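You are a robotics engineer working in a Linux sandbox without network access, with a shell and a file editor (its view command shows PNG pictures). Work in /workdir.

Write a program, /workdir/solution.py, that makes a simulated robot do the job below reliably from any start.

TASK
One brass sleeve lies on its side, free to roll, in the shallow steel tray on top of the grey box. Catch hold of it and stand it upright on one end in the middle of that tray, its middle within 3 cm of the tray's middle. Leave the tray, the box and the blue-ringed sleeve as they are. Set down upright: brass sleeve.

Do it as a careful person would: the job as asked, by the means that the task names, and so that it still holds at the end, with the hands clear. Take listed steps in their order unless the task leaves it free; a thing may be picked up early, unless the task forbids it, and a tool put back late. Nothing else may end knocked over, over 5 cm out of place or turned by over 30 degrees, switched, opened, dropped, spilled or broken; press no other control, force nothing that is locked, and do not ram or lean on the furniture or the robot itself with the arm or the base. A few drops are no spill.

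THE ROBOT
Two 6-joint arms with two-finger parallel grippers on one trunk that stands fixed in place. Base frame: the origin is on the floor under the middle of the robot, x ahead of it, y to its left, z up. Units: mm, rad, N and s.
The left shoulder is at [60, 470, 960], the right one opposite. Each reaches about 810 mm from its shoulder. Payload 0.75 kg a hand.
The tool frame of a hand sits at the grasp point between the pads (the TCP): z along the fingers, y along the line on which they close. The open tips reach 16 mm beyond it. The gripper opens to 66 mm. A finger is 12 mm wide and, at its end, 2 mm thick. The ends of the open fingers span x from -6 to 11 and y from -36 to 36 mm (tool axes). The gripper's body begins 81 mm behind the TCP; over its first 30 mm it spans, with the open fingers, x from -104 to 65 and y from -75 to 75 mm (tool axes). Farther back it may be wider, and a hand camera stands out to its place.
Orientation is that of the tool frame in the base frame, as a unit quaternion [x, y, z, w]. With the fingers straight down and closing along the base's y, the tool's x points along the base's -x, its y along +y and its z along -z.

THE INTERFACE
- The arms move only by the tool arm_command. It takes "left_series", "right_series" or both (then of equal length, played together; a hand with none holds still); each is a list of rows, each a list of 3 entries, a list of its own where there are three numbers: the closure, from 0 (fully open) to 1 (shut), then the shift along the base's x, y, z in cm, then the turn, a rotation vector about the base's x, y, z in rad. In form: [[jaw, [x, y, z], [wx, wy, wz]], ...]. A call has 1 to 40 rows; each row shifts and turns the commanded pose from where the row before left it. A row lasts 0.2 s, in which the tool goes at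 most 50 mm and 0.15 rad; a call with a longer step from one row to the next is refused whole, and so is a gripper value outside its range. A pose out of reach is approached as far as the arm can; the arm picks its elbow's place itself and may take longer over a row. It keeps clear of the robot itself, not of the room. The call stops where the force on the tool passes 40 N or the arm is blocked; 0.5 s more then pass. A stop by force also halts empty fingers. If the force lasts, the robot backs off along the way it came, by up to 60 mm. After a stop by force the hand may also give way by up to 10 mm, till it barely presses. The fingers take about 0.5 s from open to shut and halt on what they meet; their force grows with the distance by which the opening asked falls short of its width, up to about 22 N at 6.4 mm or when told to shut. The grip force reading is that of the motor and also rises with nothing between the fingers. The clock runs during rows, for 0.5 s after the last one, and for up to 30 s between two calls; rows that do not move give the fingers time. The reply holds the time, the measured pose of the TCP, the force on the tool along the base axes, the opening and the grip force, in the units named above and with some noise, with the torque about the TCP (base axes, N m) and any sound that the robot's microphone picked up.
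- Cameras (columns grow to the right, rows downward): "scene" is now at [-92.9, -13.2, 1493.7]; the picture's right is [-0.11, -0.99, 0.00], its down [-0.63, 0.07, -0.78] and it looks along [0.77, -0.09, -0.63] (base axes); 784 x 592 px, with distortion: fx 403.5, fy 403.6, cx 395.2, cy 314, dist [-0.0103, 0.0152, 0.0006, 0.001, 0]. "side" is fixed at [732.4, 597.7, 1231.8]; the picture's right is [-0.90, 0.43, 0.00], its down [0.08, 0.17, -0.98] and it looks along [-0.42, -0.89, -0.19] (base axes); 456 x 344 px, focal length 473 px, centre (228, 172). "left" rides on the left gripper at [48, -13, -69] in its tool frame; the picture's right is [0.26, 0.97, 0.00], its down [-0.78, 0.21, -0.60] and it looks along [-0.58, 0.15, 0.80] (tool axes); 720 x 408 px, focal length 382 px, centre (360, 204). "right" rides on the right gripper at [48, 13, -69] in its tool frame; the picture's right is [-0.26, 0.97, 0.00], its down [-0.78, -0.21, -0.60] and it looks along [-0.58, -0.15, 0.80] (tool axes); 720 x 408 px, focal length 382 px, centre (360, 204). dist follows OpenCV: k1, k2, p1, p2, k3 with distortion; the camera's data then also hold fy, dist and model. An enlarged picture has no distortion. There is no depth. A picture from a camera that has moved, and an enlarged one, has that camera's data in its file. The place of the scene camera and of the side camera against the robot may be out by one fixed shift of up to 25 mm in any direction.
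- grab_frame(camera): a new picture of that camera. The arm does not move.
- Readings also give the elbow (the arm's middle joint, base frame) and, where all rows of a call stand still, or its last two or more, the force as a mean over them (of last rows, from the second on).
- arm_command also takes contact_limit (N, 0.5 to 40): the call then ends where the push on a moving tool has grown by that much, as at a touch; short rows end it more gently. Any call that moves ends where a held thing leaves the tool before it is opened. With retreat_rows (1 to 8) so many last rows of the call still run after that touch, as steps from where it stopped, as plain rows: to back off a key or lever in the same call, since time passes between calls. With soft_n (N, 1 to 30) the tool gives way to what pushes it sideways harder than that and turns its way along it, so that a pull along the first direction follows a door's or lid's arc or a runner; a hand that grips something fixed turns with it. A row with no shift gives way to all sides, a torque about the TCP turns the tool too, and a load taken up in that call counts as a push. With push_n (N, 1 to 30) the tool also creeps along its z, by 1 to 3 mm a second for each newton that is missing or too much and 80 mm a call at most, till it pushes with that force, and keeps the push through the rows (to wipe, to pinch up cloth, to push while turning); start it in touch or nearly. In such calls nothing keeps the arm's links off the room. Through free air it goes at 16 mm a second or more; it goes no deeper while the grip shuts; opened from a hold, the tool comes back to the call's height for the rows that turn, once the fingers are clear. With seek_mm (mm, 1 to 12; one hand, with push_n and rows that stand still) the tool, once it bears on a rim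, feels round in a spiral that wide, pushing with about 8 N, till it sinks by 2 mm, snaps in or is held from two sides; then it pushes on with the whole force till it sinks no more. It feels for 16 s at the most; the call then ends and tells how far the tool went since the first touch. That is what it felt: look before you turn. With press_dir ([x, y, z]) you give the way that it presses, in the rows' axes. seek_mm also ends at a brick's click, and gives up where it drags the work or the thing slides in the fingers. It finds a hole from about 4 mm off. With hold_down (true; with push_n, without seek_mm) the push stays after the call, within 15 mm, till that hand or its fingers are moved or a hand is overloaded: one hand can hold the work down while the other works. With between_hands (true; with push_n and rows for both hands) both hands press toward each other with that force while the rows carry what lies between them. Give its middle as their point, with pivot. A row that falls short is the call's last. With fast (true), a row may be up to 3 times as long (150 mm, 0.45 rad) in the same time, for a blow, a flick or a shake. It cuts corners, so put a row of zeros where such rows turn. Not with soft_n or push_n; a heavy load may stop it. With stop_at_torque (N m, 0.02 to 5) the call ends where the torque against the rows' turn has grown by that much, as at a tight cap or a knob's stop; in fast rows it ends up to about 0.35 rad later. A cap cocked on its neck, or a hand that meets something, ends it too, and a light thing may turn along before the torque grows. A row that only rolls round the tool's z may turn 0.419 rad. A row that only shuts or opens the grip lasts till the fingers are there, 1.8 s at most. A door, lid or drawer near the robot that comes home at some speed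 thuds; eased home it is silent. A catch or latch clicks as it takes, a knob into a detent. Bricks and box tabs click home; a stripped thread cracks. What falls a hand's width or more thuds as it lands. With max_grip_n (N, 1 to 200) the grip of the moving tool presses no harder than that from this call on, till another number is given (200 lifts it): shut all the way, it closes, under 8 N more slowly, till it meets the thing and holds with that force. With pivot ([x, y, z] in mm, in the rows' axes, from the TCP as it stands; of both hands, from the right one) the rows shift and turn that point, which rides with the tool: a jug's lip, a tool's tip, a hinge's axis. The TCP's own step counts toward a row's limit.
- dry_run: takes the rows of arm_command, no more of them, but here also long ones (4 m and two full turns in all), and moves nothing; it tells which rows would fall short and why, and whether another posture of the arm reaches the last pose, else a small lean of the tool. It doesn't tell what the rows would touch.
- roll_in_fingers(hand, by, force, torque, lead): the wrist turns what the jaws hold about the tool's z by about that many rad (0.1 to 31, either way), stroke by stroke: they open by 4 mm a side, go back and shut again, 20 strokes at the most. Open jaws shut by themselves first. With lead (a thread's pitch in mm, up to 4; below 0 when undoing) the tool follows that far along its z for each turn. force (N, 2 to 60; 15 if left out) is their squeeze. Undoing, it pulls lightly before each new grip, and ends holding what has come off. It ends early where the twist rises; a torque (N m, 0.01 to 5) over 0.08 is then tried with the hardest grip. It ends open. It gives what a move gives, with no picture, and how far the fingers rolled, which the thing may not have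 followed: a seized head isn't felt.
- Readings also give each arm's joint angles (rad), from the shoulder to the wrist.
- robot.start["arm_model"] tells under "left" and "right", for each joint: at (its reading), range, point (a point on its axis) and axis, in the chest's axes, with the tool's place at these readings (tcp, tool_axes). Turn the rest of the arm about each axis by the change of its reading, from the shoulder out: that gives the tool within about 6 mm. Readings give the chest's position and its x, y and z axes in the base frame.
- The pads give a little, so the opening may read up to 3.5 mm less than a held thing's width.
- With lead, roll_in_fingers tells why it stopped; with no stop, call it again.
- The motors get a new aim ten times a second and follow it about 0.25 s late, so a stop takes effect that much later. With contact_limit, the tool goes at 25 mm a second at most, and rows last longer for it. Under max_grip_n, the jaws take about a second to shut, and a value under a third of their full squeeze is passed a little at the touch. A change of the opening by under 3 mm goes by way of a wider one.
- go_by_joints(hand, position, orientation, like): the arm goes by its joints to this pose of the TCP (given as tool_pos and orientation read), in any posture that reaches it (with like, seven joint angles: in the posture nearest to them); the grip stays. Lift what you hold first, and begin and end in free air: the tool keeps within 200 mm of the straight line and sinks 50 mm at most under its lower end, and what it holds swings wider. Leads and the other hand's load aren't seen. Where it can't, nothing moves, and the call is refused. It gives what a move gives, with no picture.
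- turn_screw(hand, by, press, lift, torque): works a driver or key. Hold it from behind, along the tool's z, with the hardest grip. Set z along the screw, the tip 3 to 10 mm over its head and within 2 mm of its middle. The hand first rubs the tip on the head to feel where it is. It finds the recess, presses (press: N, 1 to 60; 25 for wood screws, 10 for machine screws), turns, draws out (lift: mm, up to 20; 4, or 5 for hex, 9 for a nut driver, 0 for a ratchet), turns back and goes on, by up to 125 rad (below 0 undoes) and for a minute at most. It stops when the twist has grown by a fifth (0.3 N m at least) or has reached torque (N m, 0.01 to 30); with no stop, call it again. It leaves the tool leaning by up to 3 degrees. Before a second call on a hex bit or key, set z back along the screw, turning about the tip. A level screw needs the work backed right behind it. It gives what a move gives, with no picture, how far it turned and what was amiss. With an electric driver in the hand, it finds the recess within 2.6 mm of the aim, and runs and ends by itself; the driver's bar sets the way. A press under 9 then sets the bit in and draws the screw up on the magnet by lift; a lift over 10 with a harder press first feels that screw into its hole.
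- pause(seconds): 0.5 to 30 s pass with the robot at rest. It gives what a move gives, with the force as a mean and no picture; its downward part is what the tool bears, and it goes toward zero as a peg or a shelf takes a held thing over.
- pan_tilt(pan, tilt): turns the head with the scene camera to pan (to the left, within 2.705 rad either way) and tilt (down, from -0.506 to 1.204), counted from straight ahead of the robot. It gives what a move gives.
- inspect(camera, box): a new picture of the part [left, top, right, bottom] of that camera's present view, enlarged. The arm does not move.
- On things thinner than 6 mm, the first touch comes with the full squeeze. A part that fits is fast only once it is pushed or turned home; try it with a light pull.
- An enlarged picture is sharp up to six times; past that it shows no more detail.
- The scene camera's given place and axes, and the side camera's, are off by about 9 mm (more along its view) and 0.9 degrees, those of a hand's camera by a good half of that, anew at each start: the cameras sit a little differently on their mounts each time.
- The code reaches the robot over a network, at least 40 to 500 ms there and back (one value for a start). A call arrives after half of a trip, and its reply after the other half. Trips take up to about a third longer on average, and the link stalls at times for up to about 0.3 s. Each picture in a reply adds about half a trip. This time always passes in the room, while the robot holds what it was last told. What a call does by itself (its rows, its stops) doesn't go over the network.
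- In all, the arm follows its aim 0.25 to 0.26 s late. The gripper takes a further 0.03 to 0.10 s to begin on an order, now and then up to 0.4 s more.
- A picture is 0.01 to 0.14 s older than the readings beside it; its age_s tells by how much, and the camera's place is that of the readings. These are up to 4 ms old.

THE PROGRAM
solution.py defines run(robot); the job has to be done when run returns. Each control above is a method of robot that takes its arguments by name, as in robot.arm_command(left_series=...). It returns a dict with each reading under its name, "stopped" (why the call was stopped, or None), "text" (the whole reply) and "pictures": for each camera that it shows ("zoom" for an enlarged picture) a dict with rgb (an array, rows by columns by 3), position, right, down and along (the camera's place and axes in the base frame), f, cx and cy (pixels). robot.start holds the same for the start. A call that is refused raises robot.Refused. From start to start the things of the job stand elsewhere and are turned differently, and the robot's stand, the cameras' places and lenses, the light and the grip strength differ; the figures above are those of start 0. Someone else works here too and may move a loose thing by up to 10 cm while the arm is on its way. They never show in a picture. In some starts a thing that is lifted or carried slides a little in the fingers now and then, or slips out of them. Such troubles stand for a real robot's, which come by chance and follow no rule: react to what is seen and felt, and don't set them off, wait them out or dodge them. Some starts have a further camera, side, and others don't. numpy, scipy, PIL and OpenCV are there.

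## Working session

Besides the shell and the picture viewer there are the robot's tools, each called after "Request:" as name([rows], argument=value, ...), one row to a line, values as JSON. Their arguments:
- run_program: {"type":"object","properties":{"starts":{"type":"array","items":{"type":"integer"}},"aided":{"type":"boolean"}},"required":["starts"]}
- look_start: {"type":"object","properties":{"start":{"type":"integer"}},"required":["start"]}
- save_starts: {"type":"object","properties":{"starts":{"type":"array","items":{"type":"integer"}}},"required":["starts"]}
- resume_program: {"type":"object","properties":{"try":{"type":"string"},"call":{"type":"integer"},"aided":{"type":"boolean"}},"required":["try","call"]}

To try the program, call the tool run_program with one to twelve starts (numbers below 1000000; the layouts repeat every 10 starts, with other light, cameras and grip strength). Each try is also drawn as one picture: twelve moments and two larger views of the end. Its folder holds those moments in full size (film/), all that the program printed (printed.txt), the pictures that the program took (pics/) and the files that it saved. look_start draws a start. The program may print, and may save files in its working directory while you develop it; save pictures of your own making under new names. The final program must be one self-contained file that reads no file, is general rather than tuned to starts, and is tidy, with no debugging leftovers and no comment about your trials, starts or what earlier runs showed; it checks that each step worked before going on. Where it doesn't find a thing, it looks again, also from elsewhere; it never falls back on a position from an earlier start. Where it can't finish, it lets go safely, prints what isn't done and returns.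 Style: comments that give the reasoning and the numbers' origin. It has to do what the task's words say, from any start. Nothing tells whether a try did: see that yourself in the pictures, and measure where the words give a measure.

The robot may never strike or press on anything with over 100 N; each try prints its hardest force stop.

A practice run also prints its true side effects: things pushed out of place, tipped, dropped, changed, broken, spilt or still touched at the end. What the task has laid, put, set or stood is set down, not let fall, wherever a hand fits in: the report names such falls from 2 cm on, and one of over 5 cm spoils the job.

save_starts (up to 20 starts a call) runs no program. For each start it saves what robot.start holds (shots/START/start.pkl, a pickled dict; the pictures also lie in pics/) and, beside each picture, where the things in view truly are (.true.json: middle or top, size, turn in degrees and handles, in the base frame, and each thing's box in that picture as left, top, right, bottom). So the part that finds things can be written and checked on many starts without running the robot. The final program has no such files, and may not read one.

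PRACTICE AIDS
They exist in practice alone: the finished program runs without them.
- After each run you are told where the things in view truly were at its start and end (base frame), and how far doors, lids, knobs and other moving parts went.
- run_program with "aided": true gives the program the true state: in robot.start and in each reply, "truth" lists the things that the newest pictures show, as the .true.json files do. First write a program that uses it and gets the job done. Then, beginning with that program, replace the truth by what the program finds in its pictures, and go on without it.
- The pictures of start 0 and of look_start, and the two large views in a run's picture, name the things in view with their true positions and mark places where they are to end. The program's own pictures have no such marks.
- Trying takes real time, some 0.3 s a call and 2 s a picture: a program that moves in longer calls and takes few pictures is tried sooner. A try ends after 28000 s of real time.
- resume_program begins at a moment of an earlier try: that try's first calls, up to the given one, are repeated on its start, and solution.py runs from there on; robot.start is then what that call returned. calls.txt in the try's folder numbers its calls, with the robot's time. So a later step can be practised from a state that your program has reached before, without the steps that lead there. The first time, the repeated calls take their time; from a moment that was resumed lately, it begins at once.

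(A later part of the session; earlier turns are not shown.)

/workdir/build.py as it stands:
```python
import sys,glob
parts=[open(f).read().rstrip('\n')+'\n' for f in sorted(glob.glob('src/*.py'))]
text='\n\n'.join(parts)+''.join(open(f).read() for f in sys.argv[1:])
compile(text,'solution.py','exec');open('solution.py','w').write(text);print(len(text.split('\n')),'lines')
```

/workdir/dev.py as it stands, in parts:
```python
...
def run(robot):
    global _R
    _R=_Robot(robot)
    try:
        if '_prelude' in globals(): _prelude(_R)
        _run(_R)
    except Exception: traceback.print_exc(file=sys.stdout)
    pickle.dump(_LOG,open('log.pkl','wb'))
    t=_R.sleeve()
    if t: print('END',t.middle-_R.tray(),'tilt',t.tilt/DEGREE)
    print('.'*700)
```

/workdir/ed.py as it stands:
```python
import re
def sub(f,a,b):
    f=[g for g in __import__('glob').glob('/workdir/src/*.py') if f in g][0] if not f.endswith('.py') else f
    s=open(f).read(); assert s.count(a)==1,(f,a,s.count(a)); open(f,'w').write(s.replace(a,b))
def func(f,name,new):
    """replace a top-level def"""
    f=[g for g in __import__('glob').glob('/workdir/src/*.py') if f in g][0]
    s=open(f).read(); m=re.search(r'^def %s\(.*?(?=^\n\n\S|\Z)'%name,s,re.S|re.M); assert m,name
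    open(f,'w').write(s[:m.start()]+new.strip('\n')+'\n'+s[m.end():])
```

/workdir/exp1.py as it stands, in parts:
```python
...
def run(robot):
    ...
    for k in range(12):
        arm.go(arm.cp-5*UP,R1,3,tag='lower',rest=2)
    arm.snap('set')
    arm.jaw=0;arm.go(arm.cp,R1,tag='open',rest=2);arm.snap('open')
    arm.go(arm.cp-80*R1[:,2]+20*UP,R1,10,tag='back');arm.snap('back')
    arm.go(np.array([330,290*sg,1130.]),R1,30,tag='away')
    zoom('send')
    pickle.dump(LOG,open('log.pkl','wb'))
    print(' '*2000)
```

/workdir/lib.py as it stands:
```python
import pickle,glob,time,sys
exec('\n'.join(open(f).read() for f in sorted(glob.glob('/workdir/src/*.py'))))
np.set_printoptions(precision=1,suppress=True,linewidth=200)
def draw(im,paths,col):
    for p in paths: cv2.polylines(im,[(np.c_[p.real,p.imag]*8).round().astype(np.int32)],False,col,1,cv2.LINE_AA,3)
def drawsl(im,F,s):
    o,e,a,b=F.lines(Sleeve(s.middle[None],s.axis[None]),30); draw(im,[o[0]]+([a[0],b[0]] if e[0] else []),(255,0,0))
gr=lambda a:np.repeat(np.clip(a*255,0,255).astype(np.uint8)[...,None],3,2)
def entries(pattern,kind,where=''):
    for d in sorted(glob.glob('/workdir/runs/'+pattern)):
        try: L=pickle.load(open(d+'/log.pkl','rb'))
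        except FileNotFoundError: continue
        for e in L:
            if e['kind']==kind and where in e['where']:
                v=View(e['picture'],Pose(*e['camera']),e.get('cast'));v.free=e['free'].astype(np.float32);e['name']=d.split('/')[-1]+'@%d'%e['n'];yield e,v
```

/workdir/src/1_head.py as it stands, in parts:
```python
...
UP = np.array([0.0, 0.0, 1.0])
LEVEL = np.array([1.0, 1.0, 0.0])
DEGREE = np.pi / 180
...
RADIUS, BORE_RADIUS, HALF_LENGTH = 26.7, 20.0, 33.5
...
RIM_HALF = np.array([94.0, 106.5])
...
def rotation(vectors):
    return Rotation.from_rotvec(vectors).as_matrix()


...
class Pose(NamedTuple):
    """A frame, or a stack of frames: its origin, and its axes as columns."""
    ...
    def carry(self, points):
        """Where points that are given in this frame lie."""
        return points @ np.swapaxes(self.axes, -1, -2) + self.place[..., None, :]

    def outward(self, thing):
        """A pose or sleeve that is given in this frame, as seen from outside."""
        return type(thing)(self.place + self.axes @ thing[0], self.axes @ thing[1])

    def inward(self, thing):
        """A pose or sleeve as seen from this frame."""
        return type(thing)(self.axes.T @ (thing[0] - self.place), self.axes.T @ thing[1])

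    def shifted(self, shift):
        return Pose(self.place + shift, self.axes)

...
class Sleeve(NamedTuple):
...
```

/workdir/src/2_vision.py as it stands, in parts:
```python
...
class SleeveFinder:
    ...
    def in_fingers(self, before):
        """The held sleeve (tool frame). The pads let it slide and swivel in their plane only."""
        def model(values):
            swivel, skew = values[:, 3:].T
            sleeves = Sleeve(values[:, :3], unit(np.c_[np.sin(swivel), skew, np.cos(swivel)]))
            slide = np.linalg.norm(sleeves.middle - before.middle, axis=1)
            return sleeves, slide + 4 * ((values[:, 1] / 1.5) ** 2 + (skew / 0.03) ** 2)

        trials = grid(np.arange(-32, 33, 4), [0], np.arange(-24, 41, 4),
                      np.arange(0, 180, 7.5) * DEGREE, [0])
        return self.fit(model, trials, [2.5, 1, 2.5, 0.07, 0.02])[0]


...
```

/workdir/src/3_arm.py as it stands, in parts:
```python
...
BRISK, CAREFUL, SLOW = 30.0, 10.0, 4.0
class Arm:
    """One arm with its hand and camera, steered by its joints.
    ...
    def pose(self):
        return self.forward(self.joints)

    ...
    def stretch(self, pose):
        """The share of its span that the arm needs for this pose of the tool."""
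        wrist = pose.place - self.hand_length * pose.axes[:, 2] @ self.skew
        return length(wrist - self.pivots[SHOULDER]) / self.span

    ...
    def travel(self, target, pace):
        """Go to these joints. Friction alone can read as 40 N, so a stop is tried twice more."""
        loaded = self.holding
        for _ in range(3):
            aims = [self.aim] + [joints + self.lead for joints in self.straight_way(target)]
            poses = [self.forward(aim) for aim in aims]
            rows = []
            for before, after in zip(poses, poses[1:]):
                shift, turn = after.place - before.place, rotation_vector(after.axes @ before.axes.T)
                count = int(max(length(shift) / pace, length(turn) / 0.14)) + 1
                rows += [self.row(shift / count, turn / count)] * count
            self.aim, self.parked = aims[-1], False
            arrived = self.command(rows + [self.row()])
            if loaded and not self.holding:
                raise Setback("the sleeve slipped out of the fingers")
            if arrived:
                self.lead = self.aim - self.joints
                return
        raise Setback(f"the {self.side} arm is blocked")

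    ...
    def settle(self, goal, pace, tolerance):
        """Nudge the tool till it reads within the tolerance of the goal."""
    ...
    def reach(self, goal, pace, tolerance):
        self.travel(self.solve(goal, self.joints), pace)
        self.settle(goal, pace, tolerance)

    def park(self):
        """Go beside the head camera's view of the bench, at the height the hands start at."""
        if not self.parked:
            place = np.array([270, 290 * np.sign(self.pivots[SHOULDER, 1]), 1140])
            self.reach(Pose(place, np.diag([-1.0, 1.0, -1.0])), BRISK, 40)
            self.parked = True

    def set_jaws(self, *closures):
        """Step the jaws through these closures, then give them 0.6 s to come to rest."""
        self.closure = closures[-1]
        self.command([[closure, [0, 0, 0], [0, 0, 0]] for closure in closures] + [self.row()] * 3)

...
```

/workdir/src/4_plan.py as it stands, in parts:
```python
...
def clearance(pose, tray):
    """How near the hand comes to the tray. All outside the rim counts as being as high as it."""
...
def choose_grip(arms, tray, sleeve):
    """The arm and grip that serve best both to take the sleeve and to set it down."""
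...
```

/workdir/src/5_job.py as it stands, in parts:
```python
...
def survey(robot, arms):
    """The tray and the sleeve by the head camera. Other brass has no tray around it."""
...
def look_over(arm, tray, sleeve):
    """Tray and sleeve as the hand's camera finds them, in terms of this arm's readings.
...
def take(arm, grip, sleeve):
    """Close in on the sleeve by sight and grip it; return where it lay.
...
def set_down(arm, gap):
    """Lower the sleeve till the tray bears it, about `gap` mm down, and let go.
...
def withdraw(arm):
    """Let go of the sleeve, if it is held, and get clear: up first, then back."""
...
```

```bash
cd /workdir && cat t_plan.py; cat > t_cov.py <<'E'
from lib import *
import json
class Rb: pass
def setup(n):
    r=Rb(); r.start=pickle.load(open(f'shots/{n}/start.pkl','rb'))
    T=json.load(open(glob.glob(f'shots/{n}/pics/*scene*.true.json')[0]))
    T=T if isinstance(T,list) else [x for x in T.values() if isinstance(x,list)][0]
    return [Arm(r,s) for s in('left','right')],Pose(np.array([t for t in T if t['name']=='blank tray'][0]['top'],float),np.eye(3))
def cases(tray):
    for yaw in (0,30,60,90,120,150,None):
        if yaw is None: a=UP; ext=np.array([RADIUS]*2); z=HALF_LENGTH
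        else:
            a=np.array([np.cos(yaw*DEGREE),np.sin(yaw*DEGREE),0]); ext=HALF_LENGTH*np.abs(a[:2])+25*np.abs(a[1::-1]); z=RADIUS
        lim=RIM_HALF-2-ext
        yield yaw,[[Sleeve(tray.place+[fx*lim[0],fy*lim[1],z],a) for fy in (1,.5,0,-.5,-1)] for fx in (1,.5,0,-.5,-1)]
if __name__=='__main__':
  for n in map(int,sys.argv[1:]):
    arms,tray=setup(n); print('tray',tray.place,' yaw 0 30 60 90 120 150 upright; far row first')
    rows=['']*5
    for yaw,G in cases(tray):
        for i,row in enumerate(G):
            for s in row:
                try:
                    a,g=choose_grip(arms,tray,s); c=clearance(g.pose(s),tray); rows[i]+=a.side[0].upper() if c>2 else a.side[0]
                except Setback: rows[i]+='.'
            rows[i]+='  '
    print('\n'.join(rows))
E
time python t_cov.py 9 2 7
```

```text
import pickle,glob,time
exec('\n'.join(open(f).read() for f in sorted(glob.glob('src/*.py'))))
np.set_printoptions(precision=2,suppress=True,linewidth=200)
class R: start=pickle.load(open('shots/0/start.pkl','rb'))
arms=[Arm(R,s) for s in('left','right')]
if __name__=='__main__':
  print(arms[0].low,arms[0].span,arms[0].hand_length,arms[0].pose.place,R.start['left_tool_pos'])
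  for T in([570,19],[570,0],[470,81],[489,0],[520,-34]):
    tray=Pose(np.r_[T,983.],np.eye(3));sl=Sleeve(tray.place+[-55,0,26.7],np.array([1.,0,0]))
    t0=time.time();arm,g=choose_grip(arms,tray,sl);t1=time.time();q0=arm.joints
    h=unit(tray.place*LEVEL);q=arm.solve(Pose(tray.place+150*UP-125*h,hand_axes(h,20*DEGREE)),q0);print(T,arm.side,g.slope/DEGREE,g.lean/DEGREE,clearance(g.pose(sl),tray),'%.1fs'%(t1-t0));print('  over',q)
    for so in(75,45,0):
        q=arm.solve(g.pose(sl,so),q);print('  ',so,q,'%.3f'%arm.stretch(g.pose(sl,so)))
    arm.joints=q;held=arm.pose.inward(sl);t0=time.time();p=choose_stand(arm,tray,held);print('  stand',arm.solve(p,q),'%.3f'%arm.stretch(p),p.outward(held),'%.1fs'%(time.time()-t0));arm.joints=q0
tray [570.  22. 983.]  yaw 0 30 60 90 120 150 upright; far row first
.l...  .....  ....R  .....  LLl..  .....  LL...  
lLlr.  l..Rr  ...RR  ll..r  LLLLl  llLl.  LLL.R  
lLLR.  llRRR  .rRRR  LLlrr  LLLLl  LLLL.  LLLRR  
lLLRr  LlRRR  lRRRR  LLLlR  LLLLL  LLLLL  LLLLR  
lLLRr  LlRRR  llRRR  lll.r  lLLLl  lLLLL  LLLLL  
tray [520.   6. 983.]  yaw 0 30 60 90 120 150 upright; far row first
lLlR.  lRRRR  rRRRR  ll.rr  LLLLl  LLLLr  LLLRR  
lLLRr  lRRRR  RRRRR  LLlRR  LLLLL  LLLLr  LLLRR  
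lLLRr  LRRRR  rRRRR  LLLRR  LLLLL  LLLLR  LLLRR  
lLLRr  LRRRR  RRRRR  LLLRR  LLLLL  LLLLL  LLLRR  
lLLRr  RRRRr  LRRRr  lllrr  lLLLL  lLLLL  LLLLR  
tray [470.  69. 983.]  yaw 0 30 60 90 120 150 upright; far row first
lLLLl  LLLRR  lLlRR  lllll  LLLLL  LLLLL  LLLLR  
lLLLl  LLLRR  LLLRR  LLLLL  LLLLL  LLLLL  LLLLL  
lLLLl  LLLRR  LLLRR  LLLLL  LLLLL  LLLLL  LLLLL  
lLLLl  LLRRR  LLLRR  LLLLL  LLLLL  LLLLL  LLLLL  
lLLLl  LLRRr  LLLLL  lllll  lLLLL  lLLLL  LLLLL  
real	2m30.758s
user	2m30.598s
sys	0m0.076s
```

```bash
cd /workdir && python - <<'E'
from ed import *
sub('arm','''            if loaded and not self.holding:
''','''            if loaded and not arrived:
                self.set_jaws(1)  # If the stop was for a lost load, the fingers now shut.
            if loaded and not self.holding:
''')
sub('vision','np.arange(-32, 33, 4), [0]','np.arange(-32, 45, 4), [0]')
sub('dev.py',"    print('.'*700)","    print(' '*2000)")
E
cat > f_move.py <<'E'

def _prelude(R):
    rnd=np.random.default_rng(SEED+int(sum(R.start['left_tool_pos'])*10+R.start['pictures']['scene']['f']*100))
    arms=[Arm(R,s) for s in('left','right')]
    out=sys.stdout; sys.stdout=open('prelude.txt','w')
    try:
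        for a in arms: a.park()
        tray,sl=survey(R,arms); arm,grip=choose_grip(arms,tray,sl); tray,sl=look_over(arm,tray,sl); sl=take(arm,grip,sl)
        tray=tray.shifted((sl.middle[2]-RADIUS-tray.place[2])*UP); held=arm.pose.inward(sl)
        upright=rnd.uniform()<P_UP
        if upright: held=carry(arm,tray,held)
        else: arm.settle(arm.pose.shifted(30*UP+[5,0,0]),CAREFUL,4)
        for _ in range(5000):
            turn=rotation(rnd.uniform(-1,1)*(0.4 if upright else 1.7)*UP); P=Pose(arm.pose.place,turn@arm.pose.axes); s=P.outward(held); a=s.axis
            lim=RIM_HALF-8-(RADIUS if upright else HALF_LENGTH*np.abs(a[:2])+RADIUS*np.abs(a[1::-1]))
            f=rnd.uniform(-1.3,1.3,2).clip(-1,1)
            P=P.shifted((tray.place+np.r_[f*lim,0]-s.middle)*LEVEL); gap=s.bottom-tray.place[2]
            if arm.stretch(P)<0.985 and clearance(P.shifted(-gap*UP),tray)>3 and np.abs(f).max()>.5: break
        arm.reach(P,CAREFUL,4); set_down(arm,gap); withdraw(arm)
    finally: sys.stdout=out
    print('PRELUDE ok')
    R.start={**R.start,**{k:R.last[k] for k in('left_joint angles','right_joint angles')}}
E
echo "SEED=0;P_UP=0.25" > f_cfg.py; python build.py dev.py f_move.py f_cfg.py
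```

```text
1102 lines
```

Request:
run_program(starts=[30,31,33,34,35,36,37,38], aided=true)

```text
start 30: the program ran to its end; ended at 165 s after 87 calls; force stops 3, the hardest at 40 N; side effects: none; picture: runs/014_start30/film.png
truly, at the start (base frame, mm): brass sleeve middle [515.0, 19.0, 1010.0], turned -90.0 degrees; blank tray top [570.0, 19.0, 983.0], turned -90.0 degrees; steel tray middle [570.0, 19.0, 990.0], turned -90.0 degrees; box lid middle [570.0, 19.0, 967.0], turned 0.0 degrees; shipping box middle [570.0, 19.0, 911.0], turned 0.0 degrees
truly, at the end (base frame, mm): brass sleeve middle [565.0, 21.0, 1017.0], turned 75.0 degrees; blank tray top [570.0, 19.0, 983.0], turned -90.0 degrees; steel tray middle [570.0, 19.0, 990.0], turned -90.0 degrees; box lid middle [570.0, 19.0, 967.0], turned 0.0 degrees
truly, parts that move: parts scale tare button slides from 0 (shut) to 2 (open) mm: -0 at the start, -0 to -0 on the way, -0 at the end; slide back button slides from 0 (shut) to 4 (open) mm: -0 at the start, -0 to -0 on the way, -0 at the end
tilt 1 yaw 51 rel [-5.9  2.  33.5] relerr [-0.9  0.  -0.5] share 0.51 TRUE [-5.  2. 34.] tilt 0 err [10.5 20.5  1.5] 0.8s
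    @87 TRAY [ 441.9  208.2 1140.8] err [-128.1  189.2  157.8] turn [ 0.3 -0.2  0.9] share 0.22 1.0s
    @87 TRAY [ 582.4  239.4 1033. ] err [ 12.4 220.4  50. ] turn [-0.1 -0.   0.4] share 0.26 1.0s
    @87 TRAY [ 594.   242.1 1025.2] err [ 24.  223.1  42.2] turn [ 0.  -0.6  0.6] share 0.26 1.0s
Done: the sleeve stands 6 mm from the tray's middle.
END [-5.  2. 34.] tilt 0.0

start 31: the program ran to its end; ended at 197 s after 85 calls; force stops 0; side effects: none; picture: runs/014_start31/film.png
truly, at the start (base frame, mm): brass sleeve middle [434.0, 0.0, 1010.0], turned -90.0 degrees; blank tray top [489.0, 0.0, 983.0], turned -90.0 degrees; steel tray middle [489.0, 0.0, 990.0], turned -90.0 degrees; box lid middle [489.0, 0.0, 967.0], turned 0.0 degrees; shipping box middle [489.0, 0.0, 911.0], turned 0.0 degrees
truly, at the end (base frame, mm): brass sleeve middle [486.0, 5.0, 1017.0], turned 40.0 degrees; blank tray top [489.0, 0.0, 983.0], turned -90.0 degrees; steel tray middle [489.0, 0.0, 990.0], turned -90.0 degrees; box lid middle [489.0, 0.0, 967.0], turned 0.0 degrees; shipping box middle [489.0, 0.0, 911.0], turned 0.0 degrees
truly, parts that move: parts scale tare button slides from 0 (shut) to 2 (open) mm: -0 at the start, -0 to -0 on the way, -0 at the end; slide back button slides from 0 (shut) to 4 (open) mm: -0 at the start, -0 to -0 on the way, -0 at the end
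9.4] tilt 0 yaw -12 rel [-3.   5.4 33.5] relerr [-0.   0.4 -0.5] share 0.46 TRUE [-3.  5. 34.] tilt 0 err [  3.1  -3.6 -17.6] 0.9s
    @85 TRAY [ 403.4  180.  1116.8] err [-85.6 180.  133.8] turn [-0.   1.   1.2] share 0.20 1.2s
    @85 TRAY [ 471.2  190.5 1059.6] err [-17.8 190.5  76.6] turn [-0.6 -0.5  0.3] share 0.21 1.2s
    @85 TRAY [540.2 204.1 997.2] err [ 51.2 204.1  14.2] turn [0.2 0.  1.2] share 0.25 1.3s
Done: the sleeve stands 6 mm from the tray's middle.
END [-3.  5. 34.] tilt 0.0

start 33: the program ran to its end; ended at 152 s after 86 calls; force stops 0; side effects: none; picture: runs/014_start33/film.png
truly, at the start (base frame, mm): brass sleeve middle [465.0, -34.0, 1010.0], turned -90.0 degrees; blank tray top [520.0, -34.0, 983.0], turned -90.0 degrees; steel tray middle [520.0, -34.0, 990.0], turned -90.0 degrees; box lid middle [520.0, -34.0, 967.0], turned 0.0 degrees; shipping box middle [520.0, -34.0, 911.0], turned 0.0 degrees
truly, at the end (base frame, mm): brass sleeve middle [519.0, -36.0, 1017.0], turned 117.0 degrees; blank tray top [520.0, -34.0, 983.0], turned -90.0 degrees; steel tray middle [520.0, -34.0, 990.0], turned -90.0 degrees; box lid middle [520.0, -34.0, 967.0], turned 0.0 degrees; shipping box middle [520.0, -34.0, 911.0], turned 0.0 degrees
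truly, parts that move: parts scale tare button slides from 0 (shut) to 2 (open) mm: -0 at the start, -0 to -0 on the way, -0 at the end; slide back button slides from 0 (shut) to 4 (open) mm: -0 at the start, -0 to -0 on the way, -0 at the end; slide out button slides from 0 (shut) to 4 (open) mm: -0 at the start, -0 to -0 on the way, -0 at the end
2 -0.3] share 0.24 1.1s
    @85 TRAY [586.4 182.  985.6] err [ 66.4 216.    2.6] turn [ 0.6 -0.9 -0.3] share 0.25 1.1s
    @86 TRAY [ 341.9 -465.1 1142.1] err [-178.1 -431.1  159.1] turn [ 0.3  0.2 -2.1] share 0.12 1.2s
    @86 TRAY [ 470.6 -489.9 1100.4] err [ -49.4 -455.9  117.4] turn [0.7 0.2 1.9] share 0.09 1.1s
    @86 TRAY [ 544.1 -648.2 1013.2] err [  24.1 -614.2   30.2] turn [ 0.1  0.7 -0.7] share 0.11 1.1s
Done: the sleeve stands 3 mm from the tray's middle.
END [-1. -2. 34.] tilt 0.0

start 34: the program ran to its end; ended at 60 s after 24 calls; force stops 0; side effects: none; picture: runs/014_start34/film.png
truly, at the start (base frame, mm): brass sleeve middle [490.0, 0.0, 1010.0], turned -90.0 degrees; blank tray top [545.0, 0.0, 983.0], turned -90.0 degrees; steel tray middle [545.0, 0.0, 990.0], turned -90.0 degrees; box lid middle [545.0, 0.0, 967.0], turned 0.0 degrees; shipping box middle [545.0, 0.0, 911.0], turned 0.0 degrees
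truly, at the end (base frame, mm): brass sleeve middle [573.0, -9.0, 1017.0], turned -169.0 degrees; blank tray top [545.0, 0.0, 983.0], turned -90.0 degrees; steel tray middle [545.0, 0.0, 990.0], turned -90.0 degrees; box lid middle [545.0, 0.0, 967.0], turned 0.0 degrees; shipping box middle [545.0, 0.0, 911.0], turned 0.0 degrees; parts scale tare button middle [704.0, -165.0, 869.0], slid to -0.0 (shut 0.0, open 2.0); parts scale middle [790.0, -110.0, 859.0], turned -90.0 degrees; pocket tray middle [780.0, 275.0, 858.0], turned -90.0 degrees; slide back button middle [920.0, -68.0, 922.0], slid to -0.0 (shut 0.0, open 4.0); plug gauge middle [960.0, 30.0, 924.0], turned -80.0 degrees; slide out button middle [920.0, -144.0, 922.0], slid to -0.0 (shut 0.0, open 4.0); cycle start button middle [975.0, -68.0, 958.0], slid to -0.0 (shut 0.0, open 4.0); cleaning cloth middle [760.0, -320.0, 853.0], its own corners [[693.0, -261.0, 851.0], [692.0, -267.0, 853.0], [696.0, -266.0, 854.0], [699.0, -262.0, 856.0]], 27% lying open
truly, parts that move: parts scale tare button slides from 0 (shut) to 2 (open) mm: -0 at the start, -0 to -0 on the way, -0 at the end; slide back button slides from 0 (shut) to 4 (open) mm: -0 at the start, -0 to -0 on the way, -0 at the end; slide out button slides from 0 (shut) to 4 (open) mm: -0 at the start, -0 to -0 on the way, -0 at the end; cycle start button slides from 0 (shut) to 4 (open) mm: -0 at the start, -0 to -0 on the way, -0 at the end
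                    ~~~~~~~~^^^^
  File "solution.py", line 1097, in _prelude
    arm.reach(P,CAREFUL,4); set_down(arm,gap); withdraw(arm)
    ~~~~~~~~~^^^^^^^^^^^^^
  File "solution.py", line 627, in reach
    self.travel(self.solve(goal, self.joints), pace)
    ~~~~~~~~~~~^^^^^^^^^^^^^^^^^^^^^^^^^^^^^^^^^^^^^
  File "solution.py", line 608, in travel
    raise Setback("the sleeve slipped out of the fingers")
<run_path>.Setback: the sleeve slipped out of the fingers
END [28. -9. 34.] tilt 0.0

start 35: the program ran to its end; ended at 349 s after 154 calls; force stops 0; side effects: none; picture: runs/014_start35/film.png
truly, at the start (base frame, mm): brass sleeve middle [515.0, 33.0, 1010.0], turned -90.0 degrees; blank tray top [570.0, 33.0, 983.0], turned -90.0 degrees; steel tray middle [570.0, 33.0, 990.0], turned -90.0 degrees; box lid middle [570.0, 33.0, 967.0], turned 0.0 degrees; shipping box middle [570.0, 33.0, 911.0], turned 0.0 degrees
truly, at the end (base frame, mm): brass sleeve middle [575.0, 36.0, 1017.0], turned 42.0 degrees; blank tray top [570.0, 33.0, 983.0], turned -90.0 degrees; steel tray middle [570.0, 33.0, 990.0], turned -90.0 degrees; box lid middle [570.0, 33.0, 967.0], turned 0.0 degrees
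truly, parts that move: parts scale tare button slides from 0 (shut) to 2 (open) mm: -0 at the start, -0 to -0 on the way, -0 at the end; slide back button slides from 0 (shut) to 4 (open) mm: -0 at the start, -0 to -0 on the way, -0 at the end; slide out button slides from 0 (shut) to 4 (open) mm: -0 at the start, -0 to -0 on the way, -0 at the end
 0.24 1.0s
    @153 TRAY [ 602.2  247.6 1002.4] err [ 32.2 214.6  19.4] turn [-0.2 -0.5 -0.3] share 0.28 0.9s
    @154 TRAY [ 425.4 -419.9 1152. ] err [-144.6 -452.9  169. ] turn [ -0.5  -0.6 -11.2] share 0.12 1.3s
    @154 TRAY [ 455.  -452.7 1141.1] err [-115.  -485.7  158.1] turn [ 1.4  0.5 -0.8] share 0.13 1.2s
    @154 TRAY [ 530.  -509.4 1086.8] err [ -40.  -542.4  103.8] turn [ 1.2 -0.1  0.2] share 0.14 1.3s
Done: the sleeve stands 5 mm from the tray's middle.
END [ 5.  3. 34.] tilt 0.0

start 36: the program ran to its end; ended at 192 s after 108 calls; force stops 0; side effects: none; picture: runs/014_start36/film.png
truly, at the start (base frame, mm): brass sleeve middle [465.0, 63.0, 1010.0], turned -90.0 degrees; blank tray top [520.0, 63.0, 983.0], turned -90.0 degrees; steel tray middle [520.0, 63.0, 990.0], turned -90.0 degrees; box lid middle [520.0, 63.0, 967.0], turned 0.0 degrees; shipping box middle [520.0, 63.0, 911.0], turned 0.0 degrees
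truly, at the end (base frame, mm): brass sleeve middle [525.0, 61.0, 1017.0], turned 74.0 degrees; blank tray top [523.0, 63.0, 983.0], turned -90.0 degrees; steel tray middle [523.0, 63.0, 990.0], turned -90.0 degrees; box lid middle [520.0, 63.0, 967.0], turned 0.0 degrees; shipping box middle [520.0, 63.0, 911.0], turned 0.0 degrees
truly, parts that move: parts scale tare button slides from 0 (shut) to 2 (open) mm: -0 at the start, -0 to -0 on the way, -0 at the end; slide back button slides from 0 (shut) to 4 (open) mm: -0 at the start, -0 to -0 on the way, -0 at the end
.2 -10.8] share 0.13 1.2s
    @107 TRAY [ 528.4 -492.8 1065.6] err [   5.4 -555.8   82.6] turn [0.3 0.8 6.9] share 0.11 1.2s
    @108 TRAY [ 415.7  225.5 1123.9] err [-107.3  162.5  140.9] turn [-0.5 -0.   0.5] share 0.21 1.2s
    @108 TRAY [ 494.   248.8 1057.1] err [-29.  185.8  74.1] turn [0.  0.2 1.1] share 0.22 1.2s
    @108 TRAY [574.7 271.6 988.8] err [ 51.7 208.6   5.8] turn [-0.1 -0.   0.9] share 0.25 1.2s
Done: the sleeve stands 3 mm from the tray's middle.
END [ 2. -2. 34.] tilt 0.0

start 37: the program ran to its end; ended at 180 s after 97 calls; force stops 0; side effects: none; picture: runs/014_start37/film.png
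truly, at the start (base frame, mm): brass sleeve middle [415.0, 69.0, 1010.0], turned -90.0 degrees; blank tray top [470.0, 69.0, 983.0], turned -90.0 degrees; steel tray middle [470.0, 69.0, 990.0], turned -90.0 degrees; box lid middle [470.0, 69.0, 967.0], turned 0.0 degrees; shipping box middle [470.0, 69.0, 911.0], turned 0.0 degrees; parts scale tare button middle [629.0, -96.0, 869.0], slid to -0.0 (shut 0.0, open 2.0)
truly, at the end (base frame, mm): brass sleeve middle [479.0, 88.0, 1017.0], turned -59.0 degrees; blank tray top [470.0, 75.0, 983.0], turned -91.0 degrees; steel tray middle [470.0, 75.0, 990.0], turned -91.0 degrees; box lid middle [470.0, 69.0, 967.0], turned 0.0 degrees; shipping box middle [470.0, 69.0, 911.0], turned 0.0 degrees
truly, parts that move: parts scale tare button slides from 0 (shut) to 2 (open) mm: -0 at the start, -0 to -0 on the way, -0 at the end; slide back button slides from 0 (shut) to 4 (open) mm: -0 at the start, -0 to -0 on the way, -0 at the end; slide out button slides from 0 (shut) to 4 (open) mm: -0 at the start, -0 to -0 on the way, -0 at the end
turn [ 0.1 -0.7  1.5] share 0.23 1.3s
    @96 TRAY [ 521.9  285.1 1013.5] err [ 51.9 210.1  30.5] turn [-0.3 -0.5  0.8] share 0.26 1.3s
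    @97 TRAY [667.2 136.3 973.9] err [197.2  61.3  -9.1] turn [ 0.2 -0.2  0.6] share 0.20 1.4s
    @97 TRAY [723.8 146.3 929.7] err [253.8  71.3 -53.3] turn [0.1 0.5 0.6] share 0.21 1.2s
    @97 TRAY [856.8 148.9 829.3] err [ 386.8   73.9 -153.7] turn [0.3 0.4 0.9] share 0.25 1.3s
Done: the sleeve stands 16 mm from the tray's middle.
END [ 9. 13. 34.] tilt 0.0

start 38: the program ran to its end; ended at 204 s after 87 calls; force stops 0; side effects: none; picture: runs/014_start38/film.png
truly, at the start (base frame, mm): brass sleeve middle [515.0, 81.0, 1010.0], turned -90.0 degrees; blank tray top [570.0, 81.0, 983.0], turned -90.0 degrees; steel tray middle [570.0, 81.0, 990.0], turned -90.0 degrees; box lid middle [570.0, 81.0, 967.0], turned 0.0 degrees; shipping box middle [570.0, 81.0, 911.0], turned 0.0 degrees
truly, at the end (base frame, mm): brass sleeve middle [600.0, 114.0, 1010.0], turned -126.0 degrees; blank tray top [570.0, 81.0, 983.0], turned -90.0 degrees; steel tray middle [570.0, 81.0, 990.0], turned -90.0 degrees; box lid middle [570.0, 81.0, 967.0], turned 0.0 degrees; shipping box middle [570.0, 81.0, 911.0], turned 0.0 degrees
truly, parts that move: parts scale tare button slides from 0 (shut) to 2 (open) mm: -0 at the start, -0 to -0 on the way, -0 at the end; slide back button slides from 0 (shut) to 4 (open) mm: -0 at the start, -0 to -0 on the way, -0 at the end; slide out button slides from 0 (shut) to 4 (open) mm: -0 at the start, -0 to -0 on the way, -0 at the end
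.9] err [ 35.3 187.   28.9] turn [-0.5 -0.8 -0.3] share 0.26 0.8s
    @87 TRAY [ 594.  -567.9 1145. ] err [  24.  -648.9  162. ] turn [ 0.5 -1.3  3.2] share 0.13 1.1s
    @87 TRAY [ 824.5 -797.8 1050. ] err [ 254.5 -878.8   67. ] turn [-0.2 -0.2  1.5] share 0.15 1.0s
    @87 TRAY [ 957.  -795.7  993.7] err [ 387.  -876.7   10.7] turn [0.2 0.2 0.4] share 0.10 1.0s
Not done: the sleeve does not stand in the tray's middle (the sleeve lies 44 mm from the tray's middle).
END [30. 33. 27.] tilt 90.0
```

```bash
cd /workdir && python summ.py 014
```

```text
014_start30 PRELUDE ok | @[-26. 0. 27.]tilt 90 yaw -1 | left heading -1 slope 48 lean -9 clear 6.1 stretch 0.943 | H[7.2 0.4 5.8]49 t89 | H[7.5 0.5 5.8]62 t13 | H[7.5 0.6 5.8]61 t4 | @[-5. 2. 34.]tilt 1 yaw 51 | Done: stands 6 mm. | END [-5. 2. 34.] tilt 0.0 | min shares 0.22 0.51 0.64 0.52 0.47 looks 4
014_start31 PRELUDE ok | @[18. 59. 27.]tilt 90 yaw -54 | left heading -54 slope 48 lean 3 clear 8.0 stretch 0.830 | H[7.6 0.4 6.5]49 t89 | H[8. 0.4 6.6]48 t2 | @[-3. 5. 34.]tilt 0 yaw -12 | Done: stands 6 mm. | END [-3. 5. 34.] tilt 0.0 | min shares 0.20 0.46 0.62 0.55 0.38 looks 4
014_start33 PRELUDE ok | @[-36. -56. 27.]tilt 90 yaw -6 | right heading -6 slope 48 lean 0 clear 9.8 stretch 0.859 | H[7.8 -0.1 6.7]50 t90 | H[7.9 -0.2 7. ]49 t1 | @[-1. -2. 34.]tilt 1 yaw -80 | Done: stands 3 mm. | END [-1. -2. 34.] tilt 0.0 | min shares 0.09 0.43 0.43 0.59 0.54 looks 5
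014_start34 Traceback (most recent call last): | END [28. -9. 34.] tilt 0.0 | min shares 9.00 9.00 9.00 9.00 9.00 looks 0
014_start35 PRELUDE ok | @[20. 58. 27.]tilt 90 yaw -72 | left heading -72 slope 48 lean 0 clear 9.8 stretch 0.938 | Setback: is no longer where it was. | @[20. 58. 27.]tilt 90 yaw -73 | left heading -73 slope 48 lean 0 clear 9.8 stretch 0.918 | Setback: is no longer where it was. | @[20. 58. 27.]tilt 90 yaw -72 | left heading -72 slope 48 lean 0 clear 9.8 stretch 0.918 | Setback: is no longer where it was. | @[20. 58. 27.]tilt 90 yaw -72 | left heading -72 slope 48 lean 0 clear 9.8 stretch 0.918 | Setback: is no longer where it was. | @[20. 58. 27.]tilt 90 yaw -72 | left heading -72 slope 48 lean 0 clear 9.8 stretch 0.918 | H[5.3 0. 8.5]42 t90 | H[6.2 0.2 12.3]40 t7 | @[5. 3. 34.]tilt 0 yaw -87 | Done: stands 5 mm. | END [5. 3. 34.] tilt 0.0 | min shares 0.12 0.37 0.58 0.50 0.48 looks 15
014_start36 PRELUDE ok | @[-56. -69. 34.]tilt 0 yaw 4 | left heading -88 slope 42 lean 0 clear 11.2 stretch 0.920 | H[-8.7 -0.1 10.9]135 t3 | H[-8.4 0.2 12.3]139 t1 | @[2. -2. 34.]tilt 0 yaw -20 | Done: stands 3 mm. | END [2. -2. 34.] tilt 0.0 | min shares 0.11 0.43 0.64 0.34 0.39 looks 5
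014_start37 PRELUDE ok | @[-40. 5. 27.]tilt 89 yaw -22 | @[-40. 5. 27.]tilt 90 yaw 20 | left heading -22 slope 48 lean 0 clear 9.8 stretch 0.741 | H[9.9 -1.6 6.3]50 t89 | H[10.2 -1.7 6.7]49 t3 | @[9. 13. 34.]tilt 1 yaw 9 | Done: stands 16 mm. | END [9. 13. 34.] tilt 0.0 | min shares 0.20 0.10 0.51 0.61 0.54 looks 5
014_start38 PRELUDE ok | @[30. 33. 27.]tilt 90 yaw -36 | Setback: neither hand can grip where it lies. | @[30. 33. 27.]tilt 90 yaw -36 | Setback: neither hand can grip where it lies. | @[30. 33. 27.]tilt 90 yaw -36 | Setback: neither hand can grip where it lies. | @[30. 33. 27.]tilt 90 yaw -36 | Setback: neither hand can grip where it lies. | @[30. 33. 27.]tilt 90 yaw -36 | Setback: neither hand can grip where it lies. | @[30. 33. 27.]tilt 90 yaw -36 | Setback: neither hand can grip where it lies. | @[30. 33. 27.]tilt 90 yaw -36 | Setback: neither hand can grip where it lies. | @[30. 33. 27.]tilt 90 yaw -36 | Setback: neither hand can grip where it lies. | @[30. 33. 27.]tilt 90 yaw -36 | Not done: does not stand in the tray's middle (lies 44 mm). | END [30. 33. 27.] tilt 90.0 | min shares 0.06 0.46 9.00 9.00 9.00 looks 0
```

```bash
cd /workdir && cat > sh.sh <<'E'
#!/bin/bash
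# sh.sh file from to
grep -v "TRAY.*share 0.[012]" $1 | sed 's/  */ /g; s/\[ /[/g; s/ q \[.*lead \[[^]]*\]//; s/ [0-9.]*s$//' | cut -c1-${4:-170} | sed -n $2,$3p
E
chmod +x sh.sh; echo 34; ./sh.sh runs/014_start34/prelude.txt 20 40 260; echo 30; grep -n stopped runs/014_start30/prelude.txt | sed 's/  */ /g' | cut -c1-420; echo 35; ./sh.sh runs/014_start35/printed.txt 4 24
```

```text
34
 @18 NEAR [490.9 4.5 1005.8] tilt 88 yaw 1 tool [10.7 0.5 6.6] drift [1.3 0.2 1.4] share 0.62 TRUE [-55. 0. 27.] tilt 90 err [0.9 4.5 -4.2]
 19 43.8 l take/set_jaws [478.4 4. 1000.5] miss [-0.2 -0.8 -3.1] F22 o 51.5 
 20 45.4 l settle [482.7 3.2 1013.8] miss [-0.7 -0.8 -16.7] F3 o 51.5 
 21 46.6 l settle [483.5 2.8 1028.5] miss [0.1 -1.2 -1.9] F31 o 51.5 
 22 55.3 l [552.5 35.1 1025.4] miss [-21.6 -2.1 -3.1] F10 o 49.1 
 23 58.2 l [567.3 42.5 1033. ] miss [-6.8 5.3 4.5] F9 o 0.0 stopped in row 12 (left hand): the held thing left the tool; the commanded pose is now the measured one
 24 59.6 l set_jaws [566.6 41.8 1032.6] miss [5. 4.4 16.5] F13 o 0.0 
30
29: 20 44.8 l [ 529.7 18. 1033.5] miss [-0.8 -1.6 -0.9] q [0.904 0.798 0.579 -0.494 1.244 -2.215] lead [ -2 -49 63 -31 -77 28] F6 o 53.3 stopped in row 4 (left hand): the force on the tool passed its limit at 40 N (the readings are from after the stop); the commanded pose is now the measured one
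31: 22 47.9 l [ 532.2 15.5 1005.9] miss [ 1.7 -4. -28.5] q [0.904 0.803 0.661 -0.511 1.175 -2.190] lead [ -2 -54 -19 -14 -8 3] F4 o 53.3 stopped in row 3 (left hand): the force on the tool passed its limit at 40 N (the readings are from after the stop); the commanded pose is now the measured one
36: 27 55.0 l set_down [ 529.2 18.3 1030.5] miss [-2.1 -1.6 -3.5] q [0.904 0.785 0.614 -0.497 1.222 -2.201] lead [ -2 -36 -15 -14 3 -6] F7 o 53.3 stopped in row 3 (left hand): the force on the tool passed its limit at 40 N (the readings are from after the stop); the commanded pose is now the measured one
35
 @51 TRAY [568.3 43.4 973.1] err [-1.7 10.4 -9.9] turn [0.3 -0. 0.3] share 0.70
 @51 TRAY [671.1 70.7 880.7] err [101.1 37.7 -102.3] turn [0.5 0.4 0.5] share 0.54
 @51 TRAY [691.2 75.5 865. ] err [121.2 42.5 -118. ] turn [0.2 -0.7 0.2] share 0.54
 @51 IN_TRAY [588.2 100.9 1000.1] tilt 90 yaw -72 rel [20.2 57.6 26.7] relerr [0.2 -0.4 -0.3] share 0.38 TRUE [20. 58. 27.] tilt 90 err [-1.8 9.9 -9.9]
 GRIP left heading -72 slope 48 lean 0 clear 9.8 stretch 0.938
 52 102.2 l look_over [452.2 124.1 1146.3] miss [-2.6 -3. -3.2] F6 o 65.9 
 CAM [-0.3 2. -9.1] share 0.62
 @53 NEAR [599.7 94.5 1012.6] tilt 87 yaw -70 tool [-68.1 13. 188.9] drift [11.5 -6.6 12.8] share 0.50 TRUE [20. 58. 27.] tilt 90 err [9.7 3.5 2.6]
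 @53 TRAY [582.6 36. 987.9] err [12.6 3. 4.9] turn [-2.1 -1.6 2.6] share 0.50
 OVER tray err [4.8 3.7 -1.7] skew [2. 1.6 -2.3]
 54 112.8 l take [567.1 151.2 1073.6] miss [-13. 12.3 1.1] F10 o 65.9 
 55 115.3 l take [588.8 152.6 1058.5] miss [8.7 13.7 -13.9] F10 o 65.9 
 56 116.3 l take/settle [581.6 142.2 1066.8] miss [1.5 3.4 -5.7] F21 o 65.9 
 @57 NEAR [581.5 95.1 995.5] tilt 84 yaw -74 tool [-14. 14.9 83. ] drift [-13.3 1.5 -12.1] share 0.60 TRUE [20. 58. 27.] tilt 90 err [-8.5 4.1 -14.5]
Setback: the sleeve is no longer where it was.
 58 118.3 l withdraw [581.6 141.5 1091.1] miss [0.1 -0.7 -0.7] F23 o 65.9 
 59 120.9 l withdraw [570.6 180.5 1142.3] miss [4.6 -5.6 -20.5] F9 o 65.9 
 60 126.1 l withdraw/park [268.1 287.6 1151.6] miss [-1.9 -2.4 11.6] F15 o 65.9 
 @65 TRAY [564. 42.4 976.4] err [-6. 9.4 -6.6] turn [0.4 0.2 0.4] share 0.63
 @65 TRAY [668.6 70.1 882.6] err [98.6 37.1 -100.4] turn [0.4 0.5 0.4] share 0.53
 @65 TRAY [687.9 74.7 867.6] err [117.9 41.7 -115.4] turn [0.2 -0.6 0.2] share 0.54
```

```bash
cd /workdir && for s in 2 22 4 1 23; do echo == $s; ./sh.sh runs/012_start$s/printed.txt 1 80 | grep -A7 -m1 IN_FINGERS | cut -c1-130; done; grep -h -A3 -m1 IN_FINGERS runs/012_start2/printed.txt | cut -c1-200;  grep -h -B2 -m1 IN_FINGERS runs/012_start2/printed.txt | cut -c1-200
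```

```text
== 2
 @27 IN_FINGERS [7.6 -0.3 7.2] tilt 89 yaw -2 swivel 49 share 0.67 TRUE [-50. 1. 55.] tilt 90 err [1.2 -7.5 -11.1]
 STAND [524.9 -8.7 1040.2] heading 12 slope 41 tilt 0 stretch 0.951
 28 51.6 r carry [526.1 -8.8 1027. ] miss [1.1 -0.1 -13.3] F26 o 53.2 
 29 53.0 r carry/settle [525.1 -10.7 1030.3] miss [0.3 -2. -9.9] F18 o 53.2 
 30 54.4 r carry/settle [526.3 -10.4 1044. ] miss [1.4 -1.7 3.8] F23 o 53.2 
 31 55.5 r carry/settle [525.2 -8.8 1043.3] miss [0.4 -0.1 3.1] F28 o 53.2 
 @32 IN_FINGERS [8.2 -0.1 6.2] tilt 20 yaw 10 swivel 70 share 0.57 TRUE [-1. -7. 56.] tilt 19 err [5.6 -7.9 -5.9]
 STAND [523.8 -8.9 1039.9] heading 6 slope 28 tilt 8 stretch 0.925
== 22
 @23 IN_FINGERS [8.8 -0.3 4.8] tilt 89 yaw -0 swivel 48 share 0.61 TRUE [-48. -2. 59.] tilt 89 err [0.1 -6.1 -11.5]
 STAND [524.8 -3.5 1039.3] heading 15 slope 42 tilt 0 stretch 0.956
 24 42.9 r carry [526.4 -0.1 1025.5] miss [1.5 3.3 -13.9] F34 o 53.2 
 25 44.1 r carry/settle [522.1 -4.7 1027. ] miss [-2.7 -1.2 -12.3] F20 o 53.2 
 26 45.3 r carry/settle [523.9 -2.6 1042.7] miss [-0.9 0.9 3.4] F11 o 53.2 
 @27 IN_FINGERS [8. -0.3 3.5] tilt 19 yaw 18 swivel 68 share 0.44 TRUE [-4. -2. 57.] tilt 19 err [5.4 -7.7 -5.6]
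 STAND [523.7 -4.2 1038.3] heading 6 slope 30 tilt 8 stretch 0.940
 28 47.0 r carry [526.2 -5.6 1044.6] miss [2.5 -1.4 6.3] F27 o 53.0 
== 4
 @20 IN_FINGERS [8.1 0.3 6.1] tilt 90 yaw -1 swivel 48 share 0.65 TRUE [-49. 1. 58.] tilt 90 err [1.6 3.2 -5.3]
 STAND [549.4 6.7 1048. ] heading -22 slope 42 tilt 0 stretch 0.964
 21 43.0 l carry [548.9 4.7 1032.3] miss [-0.5 -2. -15.8] F14 o 53.2 
 22 44.3 l carry/settle [549.7 7.2 1043.4] miss [0.3 0.5 -4.6] F21 o 53.2 
 23 45.5 l carry/settle [549.9 7.6 1047.5] miss [0.6 0.9 -0.6] F19 o 53.2 
 @24 IN_FINGERS [8.6 0.3 5.6] tilt 12 yaw -21 swivel 61 share 0.58 TRUE [-1. 5. 55.] tilt 12 err [4.6 3.4 -0.6]
 STAND [548.3 7.1 1048.2] heading -10 slope 31 tilt 2 stretch 0.948
 25 48.2 l carry [548.8 6.6 1051.9] miss [0.5 -0.5 3.8] F23 o 53.2 
== 1
 @19 IN_FINGERS [7.7 0.1 8.7] tilt 90 yaw -1 swivel 47 share 0.71 TRUE [-48. -1. 57.] tilt 90 err [-0.7 2.3 -2.1]
 STAND [488.7 4.2 1050.4] heading -11 slope 43 tilt 0 stretch 0.939
 20 42.0 l carry [486.8 0.8 1038.3] miss [-2. -3.5 -12.3] F20 o 53.1 
 21 43.3 l carry/settle [489.3 5.3 1048.4] miss [0.6 1.1 -2. ] F18 o 53.1 
 @22 IN_FINGERS [8.2 0.1 8.7] tilt 1 yaw 2 swivel 49 share 0.52 TRUE [-2. 2. 52.] tilt 0 err [3.2 3.2 1.5]
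 STAND [488.8 4.3 1050.8] heading -11 slope 41 tilt 0 stretch 0.933
 23 45.4 l set_down [489.1 4.8 1046.2] miss [-0.2 -0.5 1.8] F21 o 53.1 
 24 46.7 l set_down [490.2 6.2 1039.9] miss [0.9 0.9 -2.3] F17 o 53.1 
== 23
 @22 IN_FINGERS [5.2 -0.2 8.2] tilt 90 yaw -2 swivel 49 share 0.66 TRUE [-50. -1. 58.] tilt 90 err [-2.4 -6. -6.9]
 STAND [519.3 -49.8 1043.8] heading 6 slope 41 tilt 0 stretch 0.914
 23 45.8 r carry [519.7 -49.5 1029.7] miss [0.4 0.5 -14.2] F8 o 53.0 
 24 47.1 r carry/settle [520.3 -52. 1036.9] miss [1.1 -2.1 -6.9] F18 o 53.0 
 25 48.2 r carry/settle [519.2 -50. 1046.6] miss [-0.1 -0.1 2.8] F10 o 53.0 
 @26 IN_FINGERS [5.6 -0.2 8.6] tilt 1 yaw 56 swivel 48 share 0.64 TRUE [-1. -8. 56.] tilt 2 err [2.9 -7.6 -2.3]
 STAND [519.4 -50. 1044.5] heading 9 slope 42 tilt 0 stretch 0.907
 27 50.2 r set_down [519.5 -49.1 1047.5] miss [0.4 1. 4.9] F8 o 53.0 
    @27 IN_FINGERS [ 7.6 -0.3  7.2] tilt 89 yaw -2 swivel 49 share 0.67 TRUE [-50.   1.  55.] tilt 90 err [  1.2  -7.5 -11.1] 0.5s
    STAND [ 524.9   -8.7 1040.2] heading 12 slope 41 tilt 0 stretch 0.951 0.1s
 28  51.6 r carry                  [ 526.1   -8.8 1027. ] miss [  1.1  -0.1 -13.3] q [0.913 0.660 0.906 -0.569 0.937 0.941] lead [  3 -17 -43 -16  18   8] F26 o 53.2 
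 29  53.0 r carry/settle           [ 525.1  -10.7 1030.3] miss [ 0.3 -2.  -9.9] q [0.913 0.660 0.890 -0.560 0.963 0.941] lead [  6 -17 -71 -14  33   0] F18 o 53.2 
 25  43.6 r carry/settle           [ 457.5   -0.4 1018.9] miss [ -3.6   2.2 -10.1] q [1.031 0.674 0.836 -0.555 1.243 -1.922] lead [ -3 -31  35 -21 -64  20] F39 o 53.2 
 26  44.9 r carry/settle           [ 460.8   -0.5 1027.2] miss [-0.3  2.1 -1.8] q [1.026 0.675 0.810 -0.552 1.251 -1.934] lead [ -2 -32  33 -30 -54  23] F28 o 53.2 
    @27 IN_FINGERS [ 7.6 -0.3  7.2] tilt 89 yaw -2 swivel 49 share 0.67 TRUE [-50.   1.  55.] tilt 90 err [  1.2  -7.5 -11.1] 0.5s
```

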